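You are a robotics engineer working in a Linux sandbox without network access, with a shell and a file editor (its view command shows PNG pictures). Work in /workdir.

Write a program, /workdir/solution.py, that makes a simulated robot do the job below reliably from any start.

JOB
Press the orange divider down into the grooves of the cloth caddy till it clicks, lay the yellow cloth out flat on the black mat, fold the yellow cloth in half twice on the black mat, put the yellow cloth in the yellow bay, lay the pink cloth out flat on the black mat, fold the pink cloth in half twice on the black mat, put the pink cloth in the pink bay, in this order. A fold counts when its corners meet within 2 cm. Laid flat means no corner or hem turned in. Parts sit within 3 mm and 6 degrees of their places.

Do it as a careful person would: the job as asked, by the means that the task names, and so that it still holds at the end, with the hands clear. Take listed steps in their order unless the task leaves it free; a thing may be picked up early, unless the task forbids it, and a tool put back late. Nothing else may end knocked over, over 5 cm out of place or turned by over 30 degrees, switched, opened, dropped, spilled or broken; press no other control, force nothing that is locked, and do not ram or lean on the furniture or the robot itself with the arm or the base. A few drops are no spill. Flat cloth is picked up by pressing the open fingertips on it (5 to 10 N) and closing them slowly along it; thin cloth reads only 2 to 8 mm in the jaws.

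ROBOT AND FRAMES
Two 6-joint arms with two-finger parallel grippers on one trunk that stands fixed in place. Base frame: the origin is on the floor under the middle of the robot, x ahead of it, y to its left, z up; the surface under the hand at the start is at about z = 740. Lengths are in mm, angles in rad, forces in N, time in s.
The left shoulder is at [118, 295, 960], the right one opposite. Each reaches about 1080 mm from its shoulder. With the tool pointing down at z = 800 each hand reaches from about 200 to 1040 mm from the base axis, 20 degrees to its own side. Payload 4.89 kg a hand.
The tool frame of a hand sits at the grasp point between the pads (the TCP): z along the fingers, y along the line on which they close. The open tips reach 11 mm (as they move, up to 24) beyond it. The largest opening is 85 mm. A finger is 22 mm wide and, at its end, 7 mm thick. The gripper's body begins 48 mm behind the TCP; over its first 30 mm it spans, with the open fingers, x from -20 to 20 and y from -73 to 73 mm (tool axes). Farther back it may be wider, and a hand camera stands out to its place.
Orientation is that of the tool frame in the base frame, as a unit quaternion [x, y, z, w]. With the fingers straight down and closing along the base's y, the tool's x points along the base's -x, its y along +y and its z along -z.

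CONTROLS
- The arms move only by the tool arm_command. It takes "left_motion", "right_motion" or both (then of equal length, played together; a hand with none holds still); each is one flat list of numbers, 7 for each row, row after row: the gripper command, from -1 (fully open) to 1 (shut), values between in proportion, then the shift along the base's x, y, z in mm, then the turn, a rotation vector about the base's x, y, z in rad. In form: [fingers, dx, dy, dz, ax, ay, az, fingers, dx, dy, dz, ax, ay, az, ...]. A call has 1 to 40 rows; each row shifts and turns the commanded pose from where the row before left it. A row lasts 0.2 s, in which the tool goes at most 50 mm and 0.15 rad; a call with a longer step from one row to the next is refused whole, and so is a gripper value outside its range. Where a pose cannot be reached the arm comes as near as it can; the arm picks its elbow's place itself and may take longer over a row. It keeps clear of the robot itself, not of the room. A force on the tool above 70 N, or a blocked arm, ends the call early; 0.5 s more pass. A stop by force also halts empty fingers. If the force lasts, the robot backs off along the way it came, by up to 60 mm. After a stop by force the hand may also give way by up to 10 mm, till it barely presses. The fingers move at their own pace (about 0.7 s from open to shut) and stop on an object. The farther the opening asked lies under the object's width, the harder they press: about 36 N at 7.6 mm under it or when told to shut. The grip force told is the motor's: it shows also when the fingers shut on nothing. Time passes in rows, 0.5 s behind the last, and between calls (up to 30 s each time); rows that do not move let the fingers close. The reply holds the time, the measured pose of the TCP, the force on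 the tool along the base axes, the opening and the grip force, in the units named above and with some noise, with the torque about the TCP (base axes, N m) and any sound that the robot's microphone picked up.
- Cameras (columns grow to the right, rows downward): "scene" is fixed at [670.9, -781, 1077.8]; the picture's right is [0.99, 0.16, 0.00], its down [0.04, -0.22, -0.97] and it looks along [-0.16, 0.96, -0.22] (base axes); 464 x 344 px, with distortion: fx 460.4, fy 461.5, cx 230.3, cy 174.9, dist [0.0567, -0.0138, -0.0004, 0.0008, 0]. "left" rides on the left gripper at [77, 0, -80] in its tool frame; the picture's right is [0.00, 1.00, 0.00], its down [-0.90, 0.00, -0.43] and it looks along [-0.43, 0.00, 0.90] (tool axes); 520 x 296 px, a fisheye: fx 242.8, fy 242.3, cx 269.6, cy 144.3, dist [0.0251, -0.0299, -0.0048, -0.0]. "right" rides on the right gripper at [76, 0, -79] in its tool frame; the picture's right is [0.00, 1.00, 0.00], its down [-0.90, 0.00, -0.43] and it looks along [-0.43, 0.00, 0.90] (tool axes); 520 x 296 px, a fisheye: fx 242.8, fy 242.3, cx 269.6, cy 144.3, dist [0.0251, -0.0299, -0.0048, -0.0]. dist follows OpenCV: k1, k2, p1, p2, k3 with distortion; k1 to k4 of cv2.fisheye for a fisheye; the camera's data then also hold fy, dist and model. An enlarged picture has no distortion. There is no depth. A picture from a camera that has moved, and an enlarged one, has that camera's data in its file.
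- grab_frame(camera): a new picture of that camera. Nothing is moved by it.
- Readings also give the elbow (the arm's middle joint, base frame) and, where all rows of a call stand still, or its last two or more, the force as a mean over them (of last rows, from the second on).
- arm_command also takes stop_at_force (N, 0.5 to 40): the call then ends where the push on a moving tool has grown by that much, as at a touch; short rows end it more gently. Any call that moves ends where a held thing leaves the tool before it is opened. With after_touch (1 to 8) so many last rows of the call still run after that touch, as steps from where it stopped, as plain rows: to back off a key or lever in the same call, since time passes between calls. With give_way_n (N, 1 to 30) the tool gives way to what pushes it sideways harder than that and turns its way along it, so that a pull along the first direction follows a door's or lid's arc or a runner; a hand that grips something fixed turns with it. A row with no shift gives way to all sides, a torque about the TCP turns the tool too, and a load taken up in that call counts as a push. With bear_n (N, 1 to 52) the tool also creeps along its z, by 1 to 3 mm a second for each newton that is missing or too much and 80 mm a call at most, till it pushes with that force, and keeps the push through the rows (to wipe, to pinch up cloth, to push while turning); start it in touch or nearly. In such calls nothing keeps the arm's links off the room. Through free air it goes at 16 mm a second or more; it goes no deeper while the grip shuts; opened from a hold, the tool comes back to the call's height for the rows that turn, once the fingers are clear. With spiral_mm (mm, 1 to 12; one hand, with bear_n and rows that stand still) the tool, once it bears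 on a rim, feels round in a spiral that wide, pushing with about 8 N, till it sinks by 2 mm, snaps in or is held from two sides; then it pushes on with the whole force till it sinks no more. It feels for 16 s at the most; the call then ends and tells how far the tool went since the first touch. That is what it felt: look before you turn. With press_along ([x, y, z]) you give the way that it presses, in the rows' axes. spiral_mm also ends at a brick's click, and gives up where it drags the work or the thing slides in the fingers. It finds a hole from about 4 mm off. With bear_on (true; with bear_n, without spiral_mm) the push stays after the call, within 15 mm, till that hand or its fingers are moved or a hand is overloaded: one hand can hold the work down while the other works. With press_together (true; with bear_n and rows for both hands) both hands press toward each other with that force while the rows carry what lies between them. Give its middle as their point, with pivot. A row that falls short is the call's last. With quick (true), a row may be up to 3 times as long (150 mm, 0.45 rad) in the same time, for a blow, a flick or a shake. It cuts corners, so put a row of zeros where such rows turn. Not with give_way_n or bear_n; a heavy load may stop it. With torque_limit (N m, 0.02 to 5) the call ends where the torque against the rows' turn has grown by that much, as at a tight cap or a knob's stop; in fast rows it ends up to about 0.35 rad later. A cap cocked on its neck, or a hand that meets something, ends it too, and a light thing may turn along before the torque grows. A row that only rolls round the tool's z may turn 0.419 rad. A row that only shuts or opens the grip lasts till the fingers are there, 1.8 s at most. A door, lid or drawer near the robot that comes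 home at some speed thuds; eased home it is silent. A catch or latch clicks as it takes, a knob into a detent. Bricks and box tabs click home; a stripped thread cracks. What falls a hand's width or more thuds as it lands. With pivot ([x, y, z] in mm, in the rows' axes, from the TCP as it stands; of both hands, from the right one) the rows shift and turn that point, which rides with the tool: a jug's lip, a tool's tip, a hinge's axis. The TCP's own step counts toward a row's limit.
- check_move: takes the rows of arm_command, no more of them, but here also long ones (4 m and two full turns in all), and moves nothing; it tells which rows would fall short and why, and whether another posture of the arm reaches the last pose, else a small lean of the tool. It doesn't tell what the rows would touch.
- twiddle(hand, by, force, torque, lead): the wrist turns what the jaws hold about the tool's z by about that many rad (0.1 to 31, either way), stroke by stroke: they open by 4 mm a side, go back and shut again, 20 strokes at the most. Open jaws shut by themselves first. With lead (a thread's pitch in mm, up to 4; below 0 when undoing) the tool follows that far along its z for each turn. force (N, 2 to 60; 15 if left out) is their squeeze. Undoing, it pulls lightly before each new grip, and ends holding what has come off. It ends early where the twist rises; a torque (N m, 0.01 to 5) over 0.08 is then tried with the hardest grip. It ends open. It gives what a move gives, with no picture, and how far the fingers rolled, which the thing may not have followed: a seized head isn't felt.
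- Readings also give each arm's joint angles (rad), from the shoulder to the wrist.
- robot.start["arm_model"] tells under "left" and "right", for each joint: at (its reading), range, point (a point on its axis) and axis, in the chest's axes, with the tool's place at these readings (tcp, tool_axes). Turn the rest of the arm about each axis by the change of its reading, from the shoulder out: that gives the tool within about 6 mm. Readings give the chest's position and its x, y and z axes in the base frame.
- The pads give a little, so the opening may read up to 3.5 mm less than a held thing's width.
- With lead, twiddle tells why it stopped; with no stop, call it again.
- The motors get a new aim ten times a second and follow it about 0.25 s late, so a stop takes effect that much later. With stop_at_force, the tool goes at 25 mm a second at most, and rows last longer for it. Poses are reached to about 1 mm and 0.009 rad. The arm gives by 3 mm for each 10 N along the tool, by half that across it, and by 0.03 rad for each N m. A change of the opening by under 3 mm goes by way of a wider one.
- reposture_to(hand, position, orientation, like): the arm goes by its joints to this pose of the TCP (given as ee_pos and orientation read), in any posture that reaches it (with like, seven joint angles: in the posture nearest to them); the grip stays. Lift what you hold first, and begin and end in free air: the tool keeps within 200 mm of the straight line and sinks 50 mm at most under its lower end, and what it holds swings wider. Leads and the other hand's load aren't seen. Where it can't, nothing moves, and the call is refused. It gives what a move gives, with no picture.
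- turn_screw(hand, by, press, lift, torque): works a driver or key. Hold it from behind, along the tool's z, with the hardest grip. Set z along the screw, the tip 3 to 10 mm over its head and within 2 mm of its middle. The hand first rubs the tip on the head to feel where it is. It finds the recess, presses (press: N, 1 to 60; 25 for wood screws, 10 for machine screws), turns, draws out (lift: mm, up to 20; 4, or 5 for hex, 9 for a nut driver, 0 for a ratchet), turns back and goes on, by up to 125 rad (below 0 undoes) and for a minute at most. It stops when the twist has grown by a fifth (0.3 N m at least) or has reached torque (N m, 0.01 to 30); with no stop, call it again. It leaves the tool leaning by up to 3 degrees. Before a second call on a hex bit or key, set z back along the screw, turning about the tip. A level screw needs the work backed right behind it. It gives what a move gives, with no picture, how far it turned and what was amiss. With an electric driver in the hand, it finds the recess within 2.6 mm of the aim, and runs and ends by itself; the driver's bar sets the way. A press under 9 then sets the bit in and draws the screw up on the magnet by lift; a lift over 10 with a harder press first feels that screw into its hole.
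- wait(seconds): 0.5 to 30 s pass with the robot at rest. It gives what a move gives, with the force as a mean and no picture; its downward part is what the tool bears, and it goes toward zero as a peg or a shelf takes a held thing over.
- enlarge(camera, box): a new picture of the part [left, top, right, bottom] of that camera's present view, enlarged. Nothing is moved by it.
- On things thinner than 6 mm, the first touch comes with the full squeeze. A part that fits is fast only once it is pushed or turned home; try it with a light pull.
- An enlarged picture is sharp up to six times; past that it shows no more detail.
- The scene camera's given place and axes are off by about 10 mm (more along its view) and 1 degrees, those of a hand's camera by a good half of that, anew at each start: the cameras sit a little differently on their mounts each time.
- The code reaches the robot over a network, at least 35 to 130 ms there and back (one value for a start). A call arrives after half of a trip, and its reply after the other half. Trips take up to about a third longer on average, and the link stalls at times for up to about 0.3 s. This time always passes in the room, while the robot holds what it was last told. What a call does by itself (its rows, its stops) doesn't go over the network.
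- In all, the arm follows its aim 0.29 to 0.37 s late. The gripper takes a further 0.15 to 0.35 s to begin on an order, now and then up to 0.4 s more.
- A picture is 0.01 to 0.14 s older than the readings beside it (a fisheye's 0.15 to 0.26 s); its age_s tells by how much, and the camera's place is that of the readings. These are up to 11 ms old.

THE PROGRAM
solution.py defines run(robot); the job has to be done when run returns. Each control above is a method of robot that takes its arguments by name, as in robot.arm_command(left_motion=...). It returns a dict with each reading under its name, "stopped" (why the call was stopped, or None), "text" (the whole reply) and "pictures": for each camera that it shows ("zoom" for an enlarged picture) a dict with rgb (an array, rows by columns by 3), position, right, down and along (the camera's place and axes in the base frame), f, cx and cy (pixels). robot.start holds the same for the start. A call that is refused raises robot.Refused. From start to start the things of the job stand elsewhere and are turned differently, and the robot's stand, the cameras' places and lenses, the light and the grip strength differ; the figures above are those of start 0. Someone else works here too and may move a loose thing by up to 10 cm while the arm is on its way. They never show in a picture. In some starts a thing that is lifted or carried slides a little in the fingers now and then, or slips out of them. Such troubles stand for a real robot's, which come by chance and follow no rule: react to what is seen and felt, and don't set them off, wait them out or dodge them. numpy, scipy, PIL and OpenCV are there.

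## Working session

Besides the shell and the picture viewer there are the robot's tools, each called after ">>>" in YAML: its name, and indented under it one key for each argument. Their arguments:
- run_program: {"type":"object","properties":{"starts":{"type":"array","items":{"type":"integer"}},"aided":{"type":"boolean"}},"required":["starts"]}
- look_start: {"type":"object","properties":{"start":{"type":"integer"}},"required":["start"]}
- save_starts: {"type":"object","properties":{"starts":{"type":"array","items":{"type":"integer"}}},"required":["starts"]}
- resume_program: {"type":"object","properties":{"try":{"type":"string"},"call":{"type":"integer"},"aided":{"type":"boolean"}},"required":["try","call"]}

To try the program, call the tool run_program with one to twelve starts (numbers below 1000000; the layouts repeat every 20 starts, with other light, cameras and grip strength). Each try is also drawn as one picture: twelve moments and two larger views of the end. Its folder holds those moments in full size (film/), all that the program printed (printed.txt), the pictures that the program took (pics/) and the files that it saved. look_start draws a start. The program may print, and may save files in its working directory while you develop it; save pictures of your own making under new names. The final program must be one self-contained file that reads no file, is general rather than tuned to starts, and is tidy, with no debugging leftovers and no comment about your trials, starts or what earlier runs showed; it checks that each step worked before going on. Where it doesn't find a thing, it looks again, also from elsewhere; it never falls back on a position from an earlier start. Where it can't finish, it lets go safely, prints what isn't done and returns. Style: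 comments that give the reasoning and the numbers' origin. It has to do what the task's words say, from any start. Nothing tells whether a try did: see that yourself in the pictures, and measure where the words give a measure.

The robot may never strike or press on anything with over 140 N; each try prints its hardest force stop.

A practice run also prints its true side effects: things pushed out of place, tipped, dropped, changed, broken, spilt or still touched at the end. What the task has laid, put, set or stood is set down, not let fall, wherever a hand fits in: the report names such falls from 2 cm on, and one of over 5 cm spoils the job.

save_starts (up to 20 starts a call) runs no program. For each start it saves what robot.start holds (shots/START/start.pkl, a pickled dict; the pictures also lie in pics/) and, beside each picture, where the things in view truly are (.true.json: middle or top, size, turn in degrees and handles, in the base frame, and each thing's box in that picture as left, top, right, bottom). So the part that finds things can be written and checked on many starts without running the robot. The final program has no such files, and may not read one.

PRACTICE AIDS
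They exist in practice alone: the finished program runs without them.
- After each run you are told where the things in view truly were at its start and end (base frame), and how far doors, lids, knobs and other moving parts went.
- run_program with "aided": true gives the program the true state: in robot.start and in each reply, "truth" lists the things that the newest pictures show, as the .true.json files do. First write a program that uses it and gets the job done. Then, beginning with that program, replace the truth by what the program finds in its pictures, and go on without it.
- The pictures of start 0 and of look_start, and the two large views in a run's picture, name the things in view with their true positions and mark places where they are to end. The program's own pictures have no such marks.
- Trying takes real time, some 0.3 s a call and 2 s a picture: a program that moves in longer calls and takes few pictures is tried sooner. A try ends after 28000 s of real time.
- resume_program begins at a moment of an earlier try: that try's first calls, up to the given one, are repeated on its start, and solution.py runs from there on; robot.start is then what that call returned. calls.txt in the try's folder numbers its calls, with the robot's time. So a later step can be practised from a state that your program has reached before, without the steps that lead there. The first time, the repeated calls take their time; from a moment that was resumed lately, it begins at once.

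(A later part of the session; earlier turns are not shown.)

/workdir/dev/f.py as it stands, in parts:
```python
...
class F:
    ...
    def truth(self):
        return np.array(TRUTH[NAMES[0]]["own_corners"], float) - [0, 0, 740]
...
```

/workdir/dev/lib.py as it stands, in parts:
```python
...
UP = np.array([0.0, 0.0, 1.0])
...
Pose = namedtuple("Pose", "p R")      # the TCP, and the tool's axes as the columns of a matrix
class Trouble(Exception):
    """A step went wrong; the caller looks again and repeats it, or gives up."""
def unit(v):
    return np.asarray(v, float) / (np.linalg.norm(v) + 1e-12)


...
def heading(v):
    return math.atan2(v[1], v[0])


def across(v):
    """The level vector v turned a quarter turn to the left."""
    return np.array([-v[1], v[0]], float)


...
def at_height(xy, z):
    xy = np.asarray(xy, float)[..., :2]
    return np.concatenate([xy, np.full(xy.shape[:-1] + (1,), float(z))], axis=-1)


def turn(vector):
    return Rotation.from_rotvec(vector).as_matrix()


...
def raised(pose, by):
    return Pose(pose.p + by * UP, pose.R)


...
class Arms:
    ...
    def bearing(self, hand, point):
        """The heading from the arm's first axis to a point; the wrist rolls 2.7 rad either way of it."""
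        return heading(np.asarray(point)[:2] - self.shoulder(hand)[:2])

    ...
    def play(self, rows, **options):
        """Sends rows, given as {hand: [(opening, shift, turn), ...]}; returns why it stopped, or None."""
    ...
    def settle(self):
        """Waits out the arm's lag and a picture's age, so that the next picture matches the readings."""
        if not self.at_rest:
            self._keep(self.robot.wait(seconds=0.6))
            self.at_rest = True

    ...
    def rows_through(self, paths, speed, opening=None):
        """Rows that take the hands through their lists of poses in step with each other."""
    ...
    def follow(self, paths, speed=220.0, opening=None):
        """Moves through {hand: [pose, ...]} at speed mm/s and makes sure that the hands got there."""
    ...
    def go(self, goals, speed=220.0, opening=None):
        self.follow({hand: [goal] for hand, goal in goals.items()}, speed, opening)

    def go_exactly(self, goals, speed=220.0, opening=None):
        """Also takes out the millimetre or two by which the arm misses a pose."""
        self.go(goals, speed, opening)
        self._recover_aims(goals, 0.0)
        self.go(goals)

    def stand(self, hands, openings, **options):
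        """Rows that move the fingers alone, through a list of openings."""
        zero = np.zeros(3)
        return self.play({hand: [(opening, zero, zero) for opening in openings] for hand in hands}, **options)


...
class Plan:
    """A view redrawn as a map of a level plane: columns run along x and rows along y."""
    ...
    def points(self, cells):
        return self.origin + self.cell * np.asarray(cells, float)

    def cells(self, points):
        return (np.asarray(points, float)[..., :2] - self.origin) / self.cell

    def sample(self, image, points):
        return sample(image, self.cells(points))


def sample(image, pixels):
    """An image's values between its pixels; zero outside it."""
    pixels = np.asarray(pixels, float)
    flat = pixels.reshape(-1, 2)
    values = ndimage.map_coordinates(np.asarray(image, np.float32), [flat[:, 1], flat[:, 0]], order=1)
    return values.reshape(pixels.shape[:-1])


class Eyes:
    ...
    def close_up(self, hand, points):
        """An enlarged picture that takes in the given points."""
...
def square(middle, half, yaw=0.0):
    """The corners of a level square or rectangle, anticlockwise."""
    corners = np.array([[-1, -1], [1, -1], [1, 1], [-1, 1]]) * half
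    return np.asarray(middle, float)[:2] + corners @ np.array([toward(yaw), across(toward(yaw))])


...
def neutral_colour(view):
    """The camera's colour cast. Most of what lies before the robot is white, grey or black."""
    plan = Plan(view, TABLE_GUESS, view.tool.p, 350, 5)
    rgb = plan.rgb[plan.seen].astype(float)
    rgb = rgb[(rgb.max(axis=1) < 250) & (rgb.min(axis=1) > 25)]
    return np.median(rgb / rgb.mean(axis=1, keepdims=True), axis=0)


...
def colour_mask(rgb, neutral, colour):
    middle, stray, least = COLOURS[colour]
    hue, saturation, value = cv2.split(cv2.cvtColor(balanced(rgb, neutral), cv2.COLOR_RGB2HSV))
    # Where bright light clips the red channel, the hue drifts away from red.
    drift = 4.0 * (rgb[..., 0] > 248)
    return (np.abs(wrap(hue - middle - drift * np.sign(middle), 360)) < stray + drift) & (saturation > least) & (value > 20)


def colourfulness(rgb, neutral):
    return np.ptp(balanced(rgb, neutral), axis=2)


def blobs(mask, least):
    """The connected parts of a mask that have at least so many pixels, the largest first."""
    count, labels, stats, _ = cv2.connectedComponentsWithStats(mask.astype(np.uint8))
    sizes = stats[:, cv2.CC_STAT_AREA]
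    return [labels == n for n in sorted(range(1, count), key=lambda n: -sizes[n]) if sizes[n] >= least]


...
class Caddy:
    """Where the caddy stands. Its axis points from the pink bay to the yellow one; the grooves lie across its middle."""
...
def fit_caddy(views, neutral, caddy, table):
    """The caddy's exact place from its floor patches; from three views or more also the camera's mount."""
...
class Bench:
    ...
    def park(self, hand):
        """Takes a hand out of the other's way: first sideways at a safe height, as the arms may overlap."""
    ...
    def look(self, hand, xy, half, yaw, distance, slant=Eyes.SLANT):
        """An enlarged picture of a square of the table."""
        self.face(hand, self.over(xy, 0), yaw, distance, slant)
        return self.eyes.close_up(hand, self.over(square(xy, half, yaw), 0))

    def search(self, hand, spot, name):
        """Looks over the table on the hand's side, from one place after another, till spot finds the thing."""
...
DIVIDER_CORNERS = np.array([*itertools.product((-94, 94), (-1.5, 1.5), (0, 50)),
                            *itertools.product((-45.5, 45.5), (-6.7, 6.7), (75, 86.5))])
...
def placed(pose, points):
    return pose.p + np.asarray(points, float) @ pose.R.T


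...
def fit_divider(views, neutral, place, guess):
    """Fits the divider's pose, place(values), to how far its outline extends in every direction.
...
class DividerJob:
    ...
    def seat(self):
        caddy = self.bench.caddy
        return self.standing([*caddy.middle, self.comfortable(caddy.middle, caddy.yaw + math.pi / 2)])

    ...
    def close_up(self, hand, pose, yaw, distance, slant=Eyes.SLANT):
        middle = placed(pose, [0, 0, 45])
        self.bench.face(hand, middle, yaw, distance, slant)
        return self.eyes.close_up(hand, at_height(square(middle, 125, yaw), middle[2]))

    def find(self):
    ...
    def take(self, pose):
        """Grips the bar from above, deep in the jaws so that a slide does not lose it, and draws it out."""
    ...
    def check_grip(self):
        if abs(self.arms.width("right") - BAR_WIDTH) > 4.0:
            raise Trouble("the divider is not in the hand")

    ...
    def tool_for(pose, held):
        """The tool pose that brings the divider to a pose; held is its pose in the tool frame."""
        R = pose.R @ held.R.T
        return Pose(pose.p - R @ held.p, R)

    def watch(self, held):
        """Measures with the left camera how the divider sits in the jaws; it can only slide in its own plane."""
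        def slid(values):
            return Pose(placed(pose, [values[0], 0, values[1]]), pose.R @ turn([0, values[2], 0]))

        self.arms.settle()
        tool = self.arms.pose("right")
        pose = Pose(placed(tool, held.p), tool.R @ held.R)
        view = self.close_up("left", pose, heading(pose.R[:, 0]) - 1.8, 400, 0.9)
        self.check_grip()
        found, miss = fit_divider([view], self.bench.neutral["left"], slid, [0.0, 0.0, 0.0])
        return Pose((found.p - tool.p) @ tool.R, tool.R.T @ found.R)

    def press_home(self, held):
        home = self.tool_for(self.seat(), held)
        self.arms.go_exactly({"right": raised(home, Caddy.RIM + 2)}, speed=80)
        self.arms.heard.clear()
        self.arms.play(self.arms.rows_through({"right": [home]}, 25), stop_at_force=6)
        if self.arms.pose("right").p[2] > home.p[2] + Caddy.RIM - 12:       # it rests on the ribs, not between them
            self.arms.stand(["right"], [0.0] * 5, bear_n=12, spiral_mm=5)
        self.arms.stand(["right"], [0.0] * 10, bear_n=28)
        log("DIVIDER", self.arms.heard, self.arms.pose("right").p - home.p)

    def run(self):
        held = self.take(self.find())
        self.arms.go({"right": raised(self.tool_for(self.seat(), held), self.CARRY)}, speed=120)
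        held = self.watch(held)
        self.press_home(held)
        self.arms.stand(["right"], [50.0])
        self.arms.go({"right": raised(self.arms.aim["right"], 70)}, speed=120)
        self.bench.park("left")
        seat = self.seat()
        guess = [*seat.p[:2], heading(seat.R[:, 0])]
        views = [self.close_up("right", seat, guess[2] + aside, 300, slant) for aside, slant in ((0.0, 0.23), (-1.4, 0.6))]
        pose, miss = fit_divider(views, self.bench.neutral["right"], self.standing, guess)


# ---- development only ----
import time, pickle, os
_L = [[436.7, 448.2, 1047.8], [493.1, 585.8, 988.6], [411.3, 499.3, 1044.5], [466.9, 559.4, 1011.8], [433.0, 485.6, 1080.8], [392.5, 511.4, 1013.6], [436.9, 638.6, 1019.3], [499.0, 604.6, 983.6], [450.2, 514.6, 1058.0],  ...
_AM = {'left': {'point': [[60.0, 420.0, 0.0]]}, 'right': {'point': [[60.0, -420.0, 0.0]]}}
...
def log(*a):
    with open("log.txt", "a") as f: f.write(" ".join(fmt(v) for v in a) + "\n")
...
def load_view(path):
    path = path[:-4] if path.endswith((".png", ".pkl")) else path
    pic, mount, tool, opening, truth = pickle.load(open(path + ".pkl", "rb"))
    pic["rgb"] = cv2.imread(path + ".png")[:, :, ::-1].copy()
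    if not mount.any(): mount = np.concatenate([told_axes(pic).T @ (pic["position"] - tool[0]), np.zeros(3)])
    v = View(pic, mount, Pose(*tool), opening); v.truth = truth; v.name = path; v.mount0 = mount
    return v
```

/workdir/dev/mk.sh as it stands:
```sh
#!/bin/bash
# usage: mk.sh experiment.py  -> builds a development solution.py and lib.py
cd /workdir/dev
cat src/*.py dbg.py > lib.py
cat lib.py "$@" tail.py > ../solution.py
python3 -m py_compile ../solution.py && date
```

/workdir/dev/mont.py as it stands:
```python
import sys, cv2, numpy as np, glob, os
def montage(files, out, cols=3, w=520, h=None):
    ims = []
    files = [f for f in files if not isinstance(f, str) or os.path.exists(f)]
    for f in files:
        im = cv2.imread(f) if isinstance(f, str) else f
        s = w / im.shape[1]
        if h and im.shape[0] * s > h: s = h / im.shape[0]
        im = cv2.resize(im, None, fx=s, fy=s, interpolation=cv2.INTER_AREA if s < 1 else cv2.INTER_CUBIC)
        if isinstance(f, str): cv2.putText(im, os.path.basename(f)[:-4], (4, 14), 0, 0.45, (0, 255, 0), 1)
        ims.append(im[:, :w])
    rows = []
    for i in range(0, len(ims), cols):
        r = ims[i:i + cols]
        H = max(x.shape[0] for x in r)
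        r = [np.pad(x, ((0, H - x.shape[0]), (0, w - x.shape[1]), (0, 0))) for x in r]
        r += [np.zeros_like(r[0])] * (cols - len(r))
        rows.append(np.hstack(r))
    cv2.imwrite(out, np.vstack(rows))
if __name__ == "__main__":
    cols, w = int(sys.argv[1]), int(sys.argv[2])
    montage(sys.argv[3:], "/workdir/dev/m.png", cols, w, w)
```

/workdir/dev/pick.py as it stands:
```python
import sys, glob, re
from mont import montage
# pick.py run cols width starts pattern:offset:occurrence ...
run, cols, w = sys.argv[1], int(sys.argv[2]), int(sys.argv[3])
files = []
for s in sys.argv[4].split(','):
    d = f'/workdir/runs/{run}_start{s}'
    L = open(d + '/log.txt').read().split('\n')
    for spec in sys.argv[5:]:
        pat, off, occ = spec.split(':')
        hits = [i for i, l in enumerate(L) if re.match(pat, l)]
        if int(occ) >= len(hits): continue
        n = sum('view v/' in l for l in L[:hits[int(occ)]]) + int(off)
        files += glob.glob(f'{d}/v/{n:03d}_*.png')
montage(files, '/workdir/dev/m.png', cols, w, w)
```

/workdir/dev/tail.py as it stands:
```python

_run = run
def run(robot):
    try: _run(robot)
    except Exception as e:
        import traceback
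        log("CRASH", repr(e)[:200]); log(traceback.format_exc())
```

View /workdir/dev/m.png

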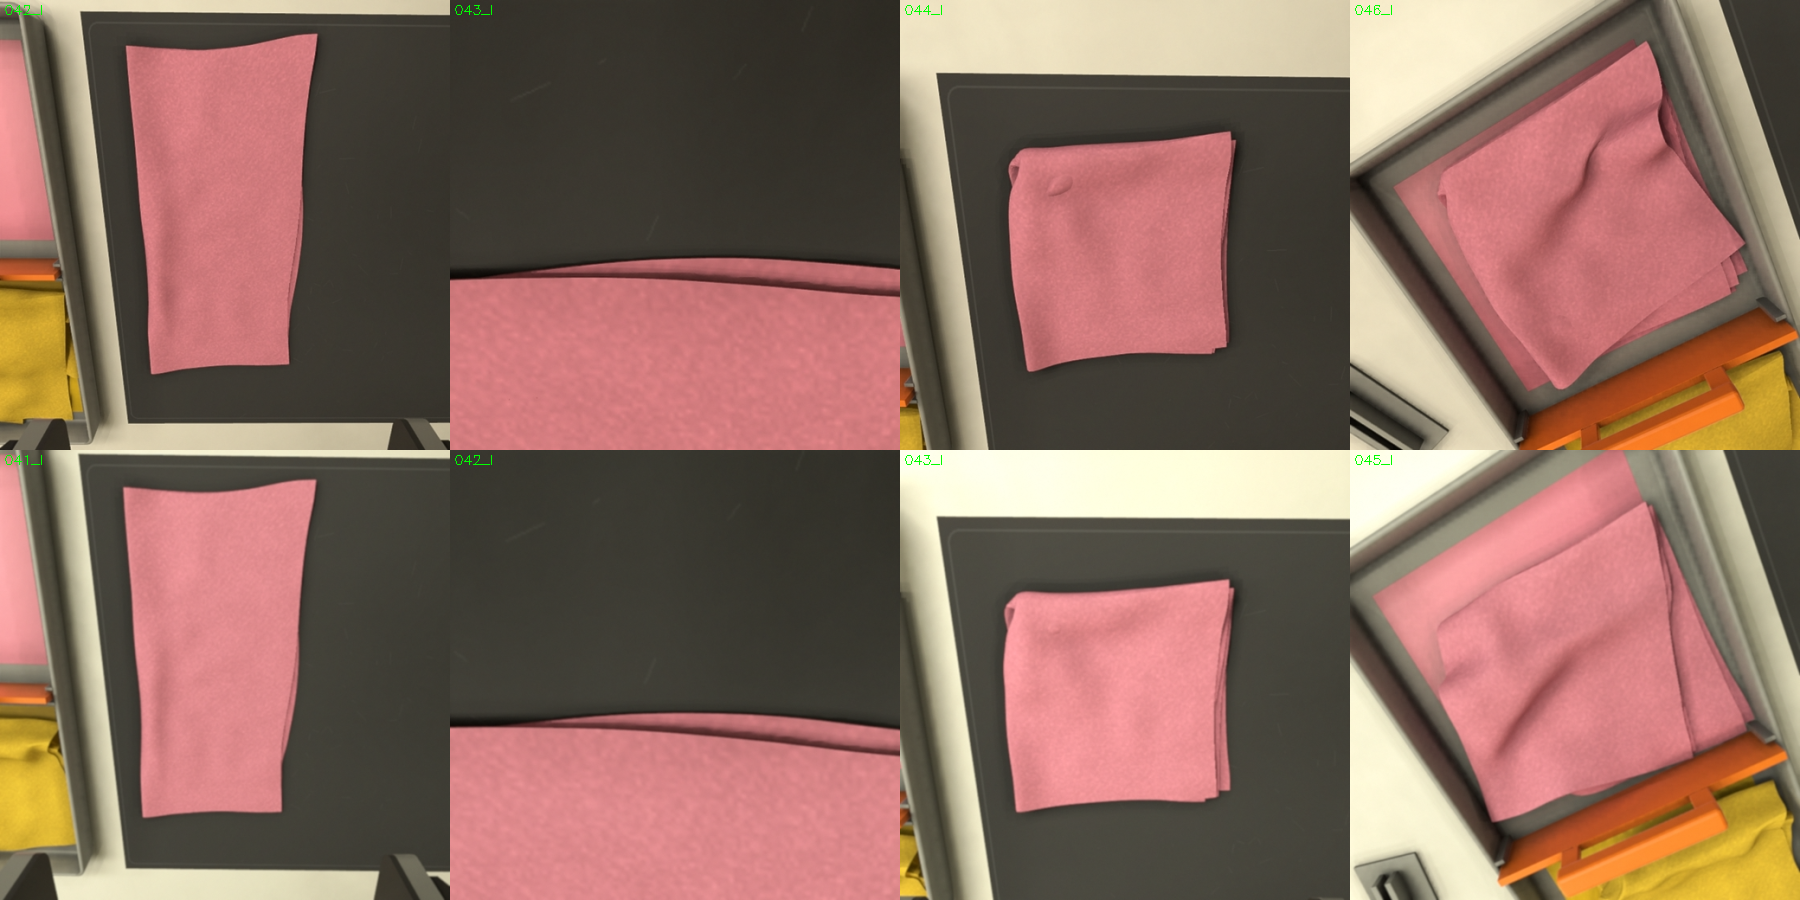

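```bash
cd /workdir/dev; grep -E "VARIANT|view" ../runs/023_start84/log.txt | tr '\n' ' ' | sed 's/ *view v\// /g'; ls ../runs | grep -E "^0(08|15|16|19)" | tr '\n' ' '; python3 pick.py 023 4 480 84,80 "VARIANT:1:0" "VARIANT:1:1"
```

```text
 001_l 002_r 003_l 004_l 005_l 006_l 007_l 008_l 009_r 010_r 011_r 012_r 013_r 014_r 015_r 016_r 017_r 018_l 019_r 020_r VARIANT | R1 y A1 C0 021_l 022_l 023_l 024_l 025_l 026_l 027_l 028_l 029_l 030_l 031_l 032_l 033_l 034_l VARIANT | R1 p A1 C1 035_l 036_l 037_l 038_l 039_l 040_l 041_l 042_l 043_l 044_l 045_l 008_start0 008_start1 008_start2 008_start3 008_start4 008_start5 015_start0 015_start1 015_start10 015_start11 015_start2 015_start3 015_start4 015_start5 015_start6 015_start7 015_start8 015_start9 016_start0 016_start1 016_start10 016_start11 016_start2 016_start3 016_start4 016_start5 016_start6 016_start7 016_start8 016_start9 019_start20 019_start21 019_start22 019_start23 019_start24 019_start25 019_start26 019_start27 019_start28 019_start29 019_start30 019_start31 
```

View /workdir/dev/m.png

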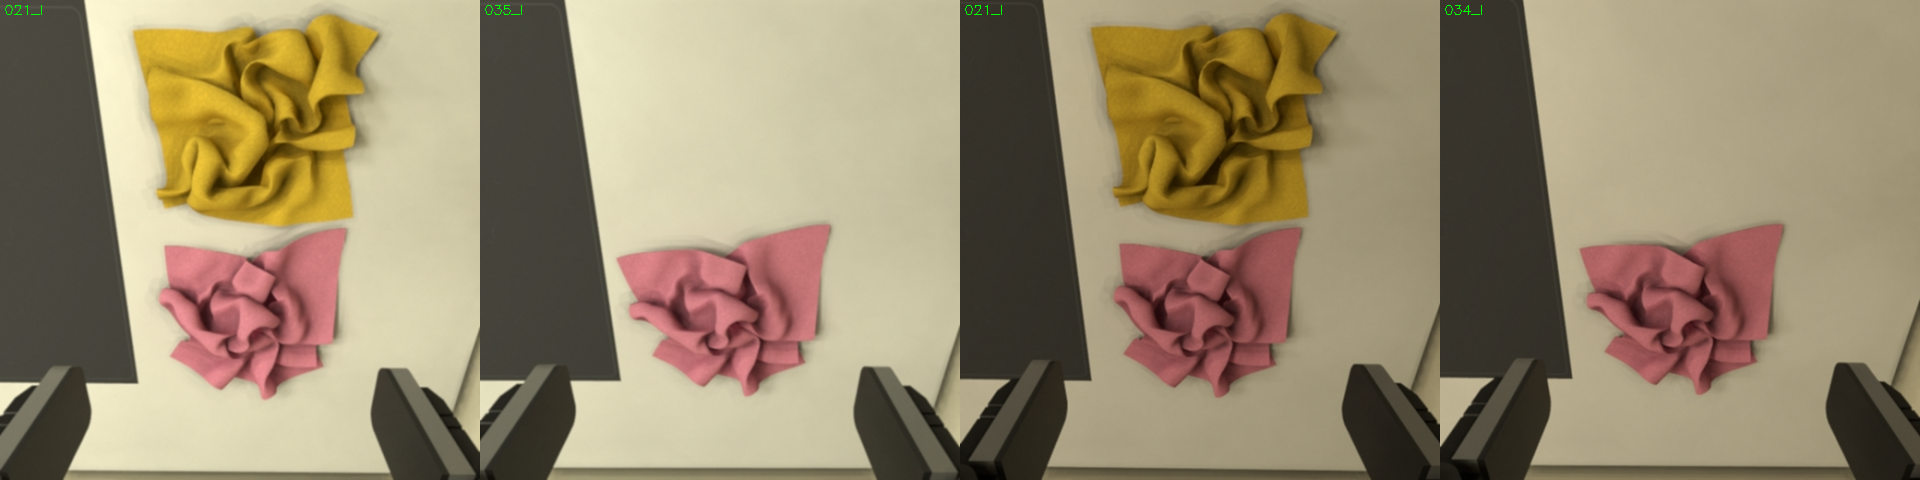

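```bash
cd /workdir/runs; for s in 86 84; do awk '/fit_edges/{n++} n>=2' 023_start$s/log.txt | sed -n '1,/VARIANT/p' | grep -v "view v" | cut -c1-230 | sed 's/ real [0-9]*//' | tail -n 22 | head -19; echo; done; cat ../shots/6/pics/*right*.true.json | python3 -c "
import json,sys
for t in json.load(sys.stdin): 
    if 'cloth' not in t['name'] or 'caddy' in t['name']: print(t)" | cut -c1-600
```

```text
    #69 [96s] R n=9 p=[730.3, 3.5, 855.4] F=[-0.5, -0.2, 0.4] w=13.5 g=31.2 STOP stopped in row 4 (right hand): the force on the tool changed by as much as was asked; the commanded pose now lies on the row's lin 
    #70 [98s]  
    #71 [104s] R n=5 p=[730.5, 0.3, 838.3] F=[0.08, -2.05, 6.42] w=13.5 g=32.0 STOP stopped in row 5 (right hand): it sank and bears again, or is held from two sides; the commanded pose is now the measured one {'the right
    #72 [105s]  
    #73 [108s] R n=10 p=[732.2, 0.8, 837.9] F=[-2.98, -5.92, 22.89] w=13.5 g=32.0  
    #74 [109s]  
DIVIDER [] [2.2, -0.5, 17.4]
    #75 [111s] R n=1 p=[733.0, 1.1, 837.2] F=[-0.07, -0.16, 0.29] w=50.4 g=0.1  
    #76 [112s]  
    #77 [113s] R n=3 p=[729.8, 1.8, 894.0] F=[0.0, 0.2, 0.8] w=50.4 g=0.0  
    #78 [114s]  
    #79 [116s] R n=1 p=[732.4, 1.3, 907.0] F=[0.6, -0.2, 0.8] w=50.4 g=0.1  
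    #80 [119s] L n=16 p=[429.5, 640.6, 1000.1] F=[-0.8, 0.2, 0.4] w=85.3 g=0.0  
    #81 [121s] R n=3 p=[732.4, 8.4, 1004.6] F=[0.4, 0.2, 0.2] w=85.5 g=0.0  
    #82 [122s]  
      TRUE handled divider [732.0, 6.0, 806.0] 90.00 12 [744.0, 869.0]
    #84 [125s] R n=11 p=[660.6, -11.2, 989.4] F=[0.6, 0.0, 0.3] w=85.5 g=0.1  
    #85 [126s]  
      TRUE handled divider [732.0, 6.0, 806.0] 90.00 12 [744.0, 869.0]

    #66 [91s]  
    #67 [92s] R n=1 p=[729.9, 1.1, 862.7] F=[0.2, -0.3, -0.3] w=13.4 g=42.0  
    #68 [94s] R n=9 p=[730.5, 0.8, 822.5] F=[0.2, -0.8, 0.5] w=13.4 g=41.5 STOP stopped in row 9 (right hand): the force on the tool changed by as much as was asked; the commanded pose now lies on the row's lin 
    #69 [96s]  
    #70 [98s] R n=10 p=[730.7, 1.1, 821.2] F=[-5.95, -3.23, 22.9] w=13.4 g=41.8  {'heard': 'snap'}
    #71 [99s]  
DIVIDER ['snap'] [0.65, 0.91, 0.52]
    #72 [101s] R n=1 p=[731.2, 1.2, 819.9] F=[-0.04, 0.0, 0.65] w=50.1 g=0.1  
    #73 [102s]  
    #74 [104s] R n=3 p=[730.2, 1.8, 875.9] F=[0.1, 0.0, 0.4] w=50.1 g=0.0  
    #75 [105s]  
    #76 [106s] R n=1 p=[732.0, 0.4, 890.2] F=[0.2, 0.0, 0.6] w=50.1 g=0.2  
    #77 [110s] L n=16 p=[428.8, 638.8, 1000.6] F=[-0.1, 0.2, -0.7] w=85.1 g=0.0  
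    #78 [112s] R n=3 p=[732.6, 8.0, 1002.8] F=[0.0, -0.2, -0.2] w=85.4 g=0.1  
    #79 [113s]  
      TRUE handled divider [731.0, 0.0, 789.0] 90.00 0 [744.0, 833.0]
    #81 [116s] R n=11 p=[661.7, -13.9, 991.7] F=[0.6, 0.4, 0.2] w=85.4 g=0.0  
    #82 [117s]  
      TRUE handled divider [731.0, 0.0, 789.0] 90.00 0 [744.0, 833.0]
Traceback (most recent call last):
  File "<string>", line 4, in <module>
    if 'cloth' not in t['name'] or 'caddy' in t['name']: print(t)
                      ~^^^^^^^^
TypeError: string indices must be integers, not 'str'
```

```bash
cd /workdir/runs; for s in 80 81 82 83 84 85 86 87 88 89 90 91; do echo $s $(grep -E "^fit_edges" 023_start$s/log.txt | tail -1 | cut -d']' -f1) $(grep -E "^fit_divider" 023_start$s/log.txt | sed -n 2p) $(grep -B1 "changed by as much" 023_start$s/log.txt | grep " R n" | head -2 | grep -o "p=[^]]*" | tr '\n' ' ') $(grep DIVIDER 023_start$s/log.txt); done; cd ../dev; python3 mont.py 3 520 ../runs/023_start86/v/018_l.png ../runs/023_start86/v/019_r.png ../runs/023_start84/v/019_r.png
```

```text
80 fit_edges [729.6, -0.1, -0.0, 1.0 fit_divider [0.62, 0.48, -0.01] 0.78 p=[729.6, 0.5, 863.3 p=[729.7, -0.8, 822.8 DIVIDER ['snap'] [0.71, -0.56, 0.16]
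81 fit_edges [729.9, -0.3, 0.0, 1.0 fit_divider [-0.88, 0.51, -0.01] 0.33 p=[730.0, 1.3, 862.7 p=[730.4, 0.8, 822.5 DIVIDER ['snap'] [0.7, 0.07, -2.5]
82 fit_edges [730.3, 0.5, -0.0, 1.0 fit_divider [1.24, -9.53, -0.02] 0.77 p=[729.9, 0.7, 873.1 p=[729.8, 1.3, 833.0 DIVIDER ['snap'] [-0.14, 0.7, 0.36]
83 fit_edges [729.9, -0.1, 0.0, 1.0 fit_divider [0.51, 0.3, 0.0] 0.63 p=[729.1, -1.3, 862.6 p=[727.8, -2.7, 822.8 DIVIDER ['snap'] [-1.51, -1.77, 0.3]
84 fit_edges [730.1, 0.2, 0.0, 1.0 fit_divider [0.68, 0.64, -0.01] 0.76 p=[729.9, 1.1, 862.7 p=[730.5, 0.8, 822.5 DIVIDER ['snap'] [0.65, 0.91, 0.52]
85 fit_edges [729.8, 0.2, 0.0, 1.0 fit_divider [-0.14, -0.02, -0.02] 0.93 DIVIDER ['snap'] [0.71, -0.88, -0.12]
86 fit_edges [730.2, 0.5, -0.0, 1.0 fit_divider [-1.61, 0.82, 0.01] 0.96 p=[730.3, 1.9, 862.8 p=[730.3, 3.5, 855.4 DIVIDER [] [2.2, -0.5, 17.4]
87 fit_edges [729.9, -0.0, 0.0, 1.0 fit_divider [-0.16, 1.03, -0.01] 0.59 p=[729.5, 1.4, 861.9 p=[729.5, 1.5, 821.8 DIVIDER ['snap'] [0.27, 0.89, 0.22]
88 fit_edges [729.9, -0.2, 0.0, 1.0 fit_divider [-0.69, -0.29, -0.0] 0.38 p=[730.1, 1.3, 863.5 p=[730.0, 0.7, 823.1 DIVIDER ['snap'] [0.56, -0.02, -0.01]
89 fit_edges [729.9, -0.0, 0.0, 1.0 fit_divider [-0.26, -0.46, -0.01] 0.47 DIVIDER ['snap'] [1.14, -0.4, -0.56]
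90 fit_edges [730.1, -0.0, 0.0, 1.0 fit_divider [-0.74, 1.04, -0.0] 0.35 p=[730.1, 1.1, 861.7 p=[730.4, 0.8, 821.8 DIVIDER ['snap'] [0.72, 0.13, 0.53]
91 fit_edges [730.1, -0.2, -0.0, 1.0 fit_divider [0.88, 0.72, -0.0] 0.53 p=[730.2, -1.5, 862.6 p=[730.1, -1.2, 822.6 DIVIDER ['snap'] [0.23, 0.32, 0.71]
```

View /workdir/dev/m.png

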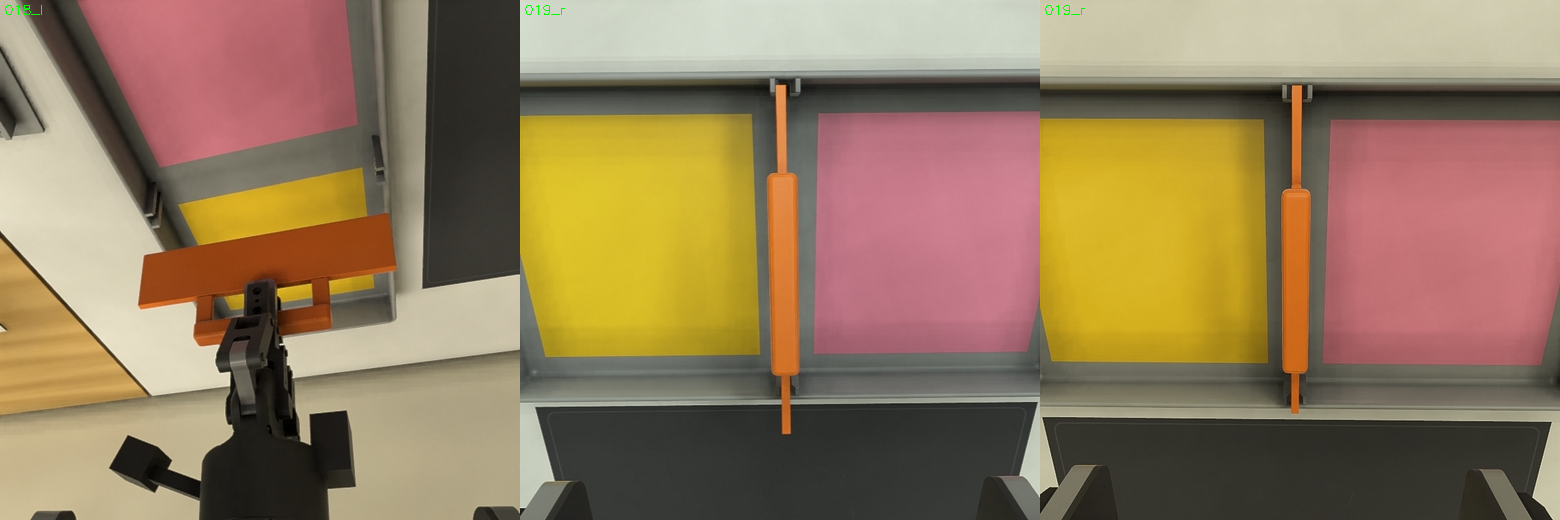

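```bash
cd /workdir/dev; python3 - <<'EOF'
import re
p='src/e_divider.py'; s=open(p).read()
i=s.index('    def watch(self, held):')
s=s[:i]+'''    def watch(self, held):
        """Measures with the left camera how the divider sits in the jaws; it can only slide in its own plane."""
        def slid(values):
            return Pose(placed(pose, [values[0], 0, values[1]]), pose.R @ turn([0, values[2], 0]))

        self.arms.settle()
        tool = self.arms.pose("right")
        pose = Pose(placed(tool, held.p), tool.R @ held.R)
        view = self.close_up("left", pose, heading(pose.R[:, 0]) - 1.8, 400, 0.9)
        self.check_grip()
        found, _ = fit_divider([view], self.bench.neutral["left"], slid, [0.0, 0.0, 0.0])
        # This view is good to about 2 mm, so a smaller change is more likely its own error.
        if np.abs(placed(found, DIVIDER_CORNERS) - placed(pose, DIVIDER_CORNERS)).max() < 3.0:
            return held
        return Pose((found.p - tool.p) @ tool.R, tool.R.T @ found.R)

    def enter(self, home):
        """Lowers the plate into both grooves, which leave it about 2 mm of play either way.

        Where an end lands on the rim, the torque tells which one, and the next try is further from it."""
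        along, side = self.seat().R[:, 0], self.seat().R[:, 1]
        shift = 0.0
        for aside in (0.0, 0.0, 0.0, 2.0, -2.0):
            over = Pose(home.p + shift * along + aside * side + (Caddy.RIM + 1) * UP, home.R)
            self.arms.go({"right": Pose(at_height(self.arms.aim["right"].p, over.p[2]), over.R)}, speed=80)
            self.arms.go_exactly({"right": over})
            self.check_grip()
            self.arms.play(self.arms.rows_through({"right": [raised(over, -22)]}, 8), stop_at_force=3)
            if self.arms.pose("right").p[2] < over.p[2] - 16:
                return
            torque = np.array(self.arms.reading["right_wrist_torque"])
            log("RIM", torque, self.arms.force("right"))
            shift = np.clip(shift - 1.8 * np.sign(torque @ np.cross(along, UP)), -3.6, 3.6)
        raise Trouble("the divider does not enter the grooves")

    def press_home(self, home):
        self.arms.heard.clear()
        depth = self.arms.aim["right"].p[2] - home.p[2]
        self.arms.play(self.arms.rows_through({"right": [raised(self.arms.aim["right"], -depth)]}, 25), stop_at_force=8)
        for force in (28, 40):
            self.arms.stand(["right"], [0.0] * 10, bear_n=force)
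            log("DIVIDER", self.arms.heard, self.arms.pose("right").p - home.p)
            if any("snap" in sound or "click" in sound for sound in self.arms.heard):
                return
        raise Trouble("the divider did not click")

    def insert(self, held):
        """Tries until it clicks; between tries the hand steps aside so that the caddy can be measured again."""
        aside = self.arms.aim["right"]
        for tries_left in (2, 1, 0):
            self.arms.go({"right": raised(self.tool_for(self.seat(), held), self.CARRY)}, speed=120)
            held = self.watch(held)
            home = self.tool_for(self.seat(), held)
            try:
                self.enter(home)
                return self.press_home(home)
            except Trouble as trouble:
                log("TROUBLE", trouble)
                self.check_grip()
                if not tries_left:
                    raise
            p, R = self.arms.aim["right"]
            self.arms.follow({"right": [Pose(at_height(p, aside.p[2]), R), aside]}, speed=60)
            self.bench.find_caddy_again("left")

    def let_go(self):
        self.arms.stand(["right"], [50.0])
        self.arms.go({"right": raised(self.arms.aim["right"], 70)}, speed=120)
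        self.bench.park("left")

    def run(self):
        for tries_left in (2, 1, 0):
            try:
                self.insert(self.take(self.find()))
                return
            except Trouble as trouble:
                log("TROUBLE", trouble)
                if not tries_left:
                    raise
            finally:
                self.let_go()
'''
open(p,'w').write(s)
p='src/d_bench.py'; s=open(p).read()
s+='''
    def find_caddy_again(self, hand):
        caddy = self.search(hand, spot_bays, "cloth caddy")
        view = self.look(hand, caddy.middle, 210, self.arms.bearing(hand, caddy.middle), 400, 0.1)
        self.caddy, _ = fit_caddy([view], self.neutral[hand], caddy, self.table)
'''
open(p,'w').write(s)
EOF
cat > src/f_outline.py <<'EOF'


# ----------------------------------------------------------------------------------------------
# Seeing a cloth
# ----------------------------------------------------------------------------------------------

CLOTH_SIDE = 300.0


def polygon_area(points):
    return abs(cv2.contourArea(np.asarray(points, np.float32)))


class Outline:
    """The outline of a cloth on the table, anticlockwise."""

    def __init__(self, plan, blob):
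        contour = max(cv2.findContours(blob.astype(np.uint8), cv2.RETR_EXTERNAL, cv2.CHAIN_APPROX_NONE)[0], key=len)
        self.plan = plan
        self.mask = cv2.drawContours(np.zeros(blob.shape, np.uint8), [contour], 0, 1, -1) > 0
        self.points = plan.points(contour[::-1, 0])
        self.inside = plan.points(np.argwhere(self.mask)[:, ::-1])
        self.area = len(self.inside) * plan.cell ** 2
        self.middle = self.inside.mean(axis=0)
        self.whole = not (self.mask & ~ndimage.binary_erosion(plan.seen, iterations=2)).any()

    def corners(self):
        """The four points that span the most area, anticlockwise: a cloth's corners stick out the furthest."""
        hull = cv2.convexHull(self.points.astype(np.float32))[:, 0].astype(float)
        ways = hull[None] - hull[:, None]
        beside = ways[:, :, None, 0] * ways[:, None, :, 1] - ways[:, :, None, 1] * ways[:, None, :, 0]
        first, third = np.unravel_index(np.ptp(beside, axis=2).argmax(), beside.shape[:2])
        return hull[[first, beside[first, third].argmin(), third, beside[first, third].argmax()]]

    def wedge(self, corner, radius=30.0):
        """The direction in which the cloth lies from a corner, and the angle that it fills there."""
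        near = self.inside[np.linalg.norm(self.inside - corner, axis=1) < radius]
        return unit(near.mean(axis=0) - corner), 2 * len(near) * (self.plan.cell / radius) ** 2

    def farthest(self, point, way, band):
        """From a point, straight along a way to as far as the cloth reaches within band mm to either side."""
        offsets = self.points - point
        within = np.abs(offsets @ across(way)) < band
        if not within.any():
            raise Trouble("the cloth is not where it was expected")
        return point + way * (offsets[within] @ way).max()

    def covers(self, points):
        return self.plan.sample(self.mask, points) > 0.5


def cloth_outline(plan, neutral, colour, caddy=None, least=3000.0):
    """The largest patch of a colour, of at least so many mm2; the caddy with its coloured floors is left out."""
    mask = colour_mask(plan.rgb, neutral, colour) & plan.seen
    if caddy is not None:
        footprint = plan.cells(square(caddy.middle, Caddy.HALF + 5, caddy.yaw))
        mask = cv2.fillConvexPoly(mask.astype(np.uint8), footprint.round().astype(np.int32), 0) > 0
    if not mask.any():
        return None
    # Against the black mat a blurred edge keeps its hue far out; its colourfulness fades at the true edge.
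    strength = colourfulness(plan.rgb, neutral)
    mask &= strength > 0.4 * np.median(strength[mask])
    # Closing bridges the dark lines between plies and in creases.
    bridge = cv2.getStructuringElement(cv2.MORPH_ELLIPSE, (2 * int(2.5 / plan.cell) + 1,) * 2)
    found = blobs(cv2.morphologyEx(mask.astype(np.uint8), cv2.MORPH_CLOSE, bridge), least / plan.cell ** 2)
    return Outline(plan, found[0]) if found else None
EOF
cat > t9.py <<'EOF'
from lib import *
import glob, sys
from mont import montage
ims=[]
cad=Caddy((730,0),0)
for d in sorted(glob.glob('/workdir/runs/023_start*')):
    fs=sorted(glob.glob(d+'/v/*_l.pkl'))
    v0=load_view(fs[0]); nt=neutral_colour(v0)
    L=open(d+'/log.txt').read().split('\n')
    out=[]
    for i,l in enumerate(L):
        if l.startswith('VARIANT'):
            col='yellow' if ' y ' in l else 'pink'
            n=sum('view v/' in x for x in L[:i])+1
            v=load_view(f'{d}/v/{n:03d}_l')
            pl=Plan(v,742,(720,660),260)
            o=cloth_outline(pl,nt,col,cad)
            C=o.corners(); T=np.array(v.truth[col+' cloth']['own_corners'])[:,:2]
            C=np.array([C[np.argmin(np.linalg.norm(C-t,axis=1))] for t in T])
            out+= [col[0], o.whole, int(o.area), np.linalg.norm(C-T,axis=1).round().astype(int).tolist(), [int(math.degrees(o.wedge(c)[1])) for c in C], [int(math.degrees(heading(o.wedge(c)[0]))) for c in C]]
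    print(d[-2:],*out)
print(cv2.contourArea(o.corners().astype(np.float32),True), cv2.contourArea(o.points.astype(np.float32),True))
EOF
./mk.sh; python3 t9.py
```

```text
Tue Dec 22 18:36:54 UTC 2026
80 y True 30124 [1, 2, 4, 3] [83, 88, 90, 95] [-66, 50, 136, -125] p False 34371 [1, 2, 67, 3] [87, 93, 127, 97] [-44, 54, 162, -112]
81 y True 30250 [2, 1, 3, 3] [84, 89, 89, 93] [-64, 50, 137, -125] p True 34609 [1, 0, 72, 3] [87, 93, 113, 96] [-44, 57, 169, -113]
82 y True 30056 [1, 2, 3, 2] [80, 89, 89, 92] [-66, 49, 137, -124] p False 34623 [1, 2, 72, 1] [91, 94, 118, 96] [-43, 56, 166, -110]
83 y True 30224 [0, 1, 4, 3] [79, 87, 92, 94] [-68, 50, 138, -125] p False 35408 [1, 1, 71, 3] [90, 96, 113, 97] [-42, 62, 171, -112]
84 y True 30014 [1, 2, 4, 3] [82, 89, 90, 94] [-66, 50, 136, -125] p True 35292 [1, 3, 70, 2] [88, 96, 117, 99] [-44, 60, 168, -111]
85 y True 29957 [1, 3, 4, 3] [80, 92, 89, 91] [-67, 48, 137, -125] p True 35051 [1, 2, 73, 3] [89, 94, 108, 98] [-42, 58, 175, -113]
86 y True 29867 [2, 3, 4, 3] [83, 90, 90, 95] [-65, 51, 137, -125] p False 34568 [1, 3, 72, 2] [88, 94, 117, 96] [-41, 60, 169, -110]
87 y True 30195 [2, 2, 3, 3] [84, 91, 88, 93] [-64, 49, 137, -125] p False 34804 [2, 1, 71, 2] [88, 94, 116, 95] [-44, 54, 167, -110]
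88 y True 30345 [0, 1, 3, 3] [78, 89, 92, 95] [-69, 50, 140, -125] p True 35413 [2, 1, 72, 2] [91, 94, 112, 96] [-40, 62, 172, -109]
89 y True 30318 [1, 1, 2, 3] [80, 89, 89, 93] [-68, 50, 139, -124] p True 35137 [1, 1, 71, 2] [88, 92, 116, 94] [-42, 58, 168, -111]
90 y True 30424 [1, 1, 2, 3] [80, 90, 92, 92] [-67, 49, 137, -126] p False 35431 [1, 1, 73, 1] [89, 93, 112, 93] [-41, 59, 172, -109]
91 y False 30298 [1, 2, 3, 3] [80, 91, 92, 94] [-66, 47, 137, -125] p False 34893 [2, 1, 56, 2] [89, 94, 134, 96] [-44, 60, 156, -111]
32403.0 34512.5
```

```bash
cd /workdir/dev; python3 - <<'EOF'
p='src/f_outline.py'; s=open(p).read()
i=s.index('    def corners(self):'); j=s.index('    def wedge(')
s=s[:i]+'''    def corners(self):
        """The cloth's four corners, anticlockwise: the points that span the most area, right angles preferred."""
        vertices = cv2.approxPolyDP(self.points.astype(np.float32), 2.0, True)[:, 0].astype(float)
        if len(vertices) < 4:
            raise Trouble("the cloth shows no four corners")
        likeness = np.array([self.squareness(vertex) for vertex in vertices])
        choices = np.array(list(itertools.combinations(np.sort(np.argsort(-likeness)[:24]), 4)))
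        first, second = (vertices[choices[:, n + 2]] - vertices[choices[:, n]] for n in (0, 1))
        areas = first[:, 0] * second[:, 1] - first[:, 1] * second[:, 0]
        return vertices[choices[np.argmax(areas * np.prod(0.7 + 0.3 * likeness[choices], axis=1))]]

    def squareness(self, point):
        """1 where the outline makes a clean right angle, falling toward 0 for blunt or pointed pleats."""
        misses = [(self.wedge(point, radius)[1] - math.pi / 2) / 0.5 for radius in (12.0, 26.0)]
        return math.exp(-np.sum(np.square(misses)))

'''+s[j:]
s=s.replace('''        return unit(near.mean(axis=0) - corner), 2 * len(near) * (self.plan.cell / radius) ** 2
''','''        cells = radius / self.plan.cell      # the cells along the wedge's two sides count half
        return unit(near.mean(axis=0) - corner), 2 * (len(near) - cells) / cells ** 2
''')
open(p,'w').write(s)
EOF
./mk.sh; sed -i 's/\[int(math.degrees(o.wedge(c)\[1\])) for c in C\]/[round(o.squareness(c),1) for c in C]/' t9.py; python3 t9.py | cut -c1-200; python3 pick.py 023 4 480 84 "VARIANT:2:0" "VARIANT:3:0" "VARIANT:4:0" "VARIANT:5:0" "VARIANT:2:1" "VARIANT:3:1" "VARIANT:4:1" "VARIANT:5:1"; grep "TRUE .* cloth" ../runs/023_start84/log.txt | cut -c12-100 | uniq | sed -n '1,7p;15,21p'
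```

```text
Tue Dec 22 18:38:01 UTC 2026
80 y True 30124 [1, 2, 4, 3] [0.9, 1.0, 0.8, 1.0] [-66, 50, 136, -122] p False 34371 [1, 2, 2, 3] [1.0, 1.0, 0.9, 0.9] [-44, 54, 102, -112]
81 y True 30250 [2, 1, 3, 3] [0.9, 1.0, 0.8, 1.0] [-64, 50, 137, -122] p True 34609 [1, 0, 1, 3] [1.0, 1.0, 1.0, 0.9] [-44, 57, 101, -113]
82 y True 30056 [1, 2, 3, 2] [0.8, 1.0, 0.8, 1.0] [-66, 49, 137, -124] p False 34623 [1, 2, 3, 1] [0.9, 0.9, 0.9, 0.9] [-43, 56, 100, -110]
83 y True 30224 [0, 1, 19, 3] [0.7, 0.9, 0.8, 1.0] [-68, 50, 99, -122] p False 35408 [1, 1, 1, 3] [1.0, 0.9, 0.9, 0.9] [-42, 62, 104, -112]
84 y True 30014 [1, 2, 17, 3] [0.8, 1.0, 1.0, 1.0] [-66, 50, 101, -122] p True 35292 [1, 3, 3, 2] [1.0, 0.8, 0.7, 0.8] [-44, 60, 104, -111]
85 y True 29957 [1, 2, 4, 3] [0.8, 1.0, 0.8, 1.0] [-67, 51, 137, -125] p True 35051 [1, 2, 3, 3] [1.0, 0.9, 0.9, 0.8] [-42, 58, 103, -113]
86 y True 29867 [2, 3, 4, 3] [0.9, 1.0, 0.8, 1.0] [-65, 51, 137, -122] p False 34568 [1, 3, 4, 2] [1.0, 0.9, 0.9, 0.9] [-41, 60, 104, -110]
87 y True 30195 [2, 1, 3, 3] [0.9, 1.0, 0.9, 1.0] [-64, 52, 137, -122] p False 34804 [2, 1, 2, 2] [1.0, 1.0, 0.8, 1.0] [-44, 54, 101, -110]
88 y True 30345 [0, 1, 3, 3] [0.7, 1.0, 0.9, 1.0] [-69, 50, 140, -122] p True 35413 [2, 1, 1, 2] [0.9, 1.0, 0.9, 0.9] [-40, 62, 103, -109]
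89 y True 30318 [1, 1, 2, 3] [0.7, 1.0, 0.9, 1.0] [-68, 50, 139, -121] p True 35137 [1, 1, 1, 2] [1.0, 1.0, 1.0, 1.0] [-42, 58, 102, -111]
90 y True 30424 [1, 1, 17, 2] [0.7, 1.0, 0.9, 1.0] [-67, 52, 101, -123] p False 35431 [1, 1, 1, 1] [1.0, 1.0, 1.0, 1.0] [-41, 59, 103, -109]
91 y False 30298 [1, 1, 3, 3] [0.8, 1.0, 0.8, 1.0] [-66, 50, 137, -122] p False 34893 [2, 1, 1, 2] [1.0, 1.0, 0.9, 1.0] [-44, 60, 103, -111]
31594.0 34512.5
yellow cloth [[554, 775, 747], [554, 568, 744], [705, 582, 741], [712, 776, 741]] top 796
yellow cloth [[658, 500, 747], [596, 216, 743], [842, 147, 741], [870, 442, 741]] top 768
yellow cloth [[567, 450, 748], [549, 150, 743], [848, 129, 745], [865, 426, 741]] top 748
yellow cloth [[560, 449, 748], [558, 149, 743], [857, 147, 744], [851, 447, 741]] top 748
yellow cloth [[550, 448, 745], [558, 149, 743], [856, 149, 744], [851, 447, 741]] top 748
yellow cloth [[550, 448, 745], [558, 149, 743], [850, 148, 741], [851, 447, 741]] top 752
yellow cloth [[551, 450, 746], [548, 149, 743], [849, 142, 745], [850, 441, 741]] top 746
pink cloth [[723, 772, 743], [762, 544, 741], [889, 573, 741], [900, 764, 741]] top 795 o
pink cloth [[488, 438, 742], [549, 148, 741], [844, 212, 741], [776, 502, 741]] top 747 o
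pink cloth [[533, 437, 742], [544, 144, 741], [846, 148, 741], [833, 449, 741]] top 746 o
pink cloth [[543, 444, 741], [543, 147, 741], [845, 148, 741], [833, 449, 741]] top 751 o
pink cloth [[545, 446, 741], [545, 151, 741], [845, 146, 741], [846, 448, 741]] top 746 o
pink cloth [[546, 316, 743], [548, 308, 741], [849, 306, 741], [848, 308, 742]] top 751 o
pink cloth [[775, 313, 769], [784, 305, 766], [792, 290, 767], [793, 296, 775]] top 924 o
```

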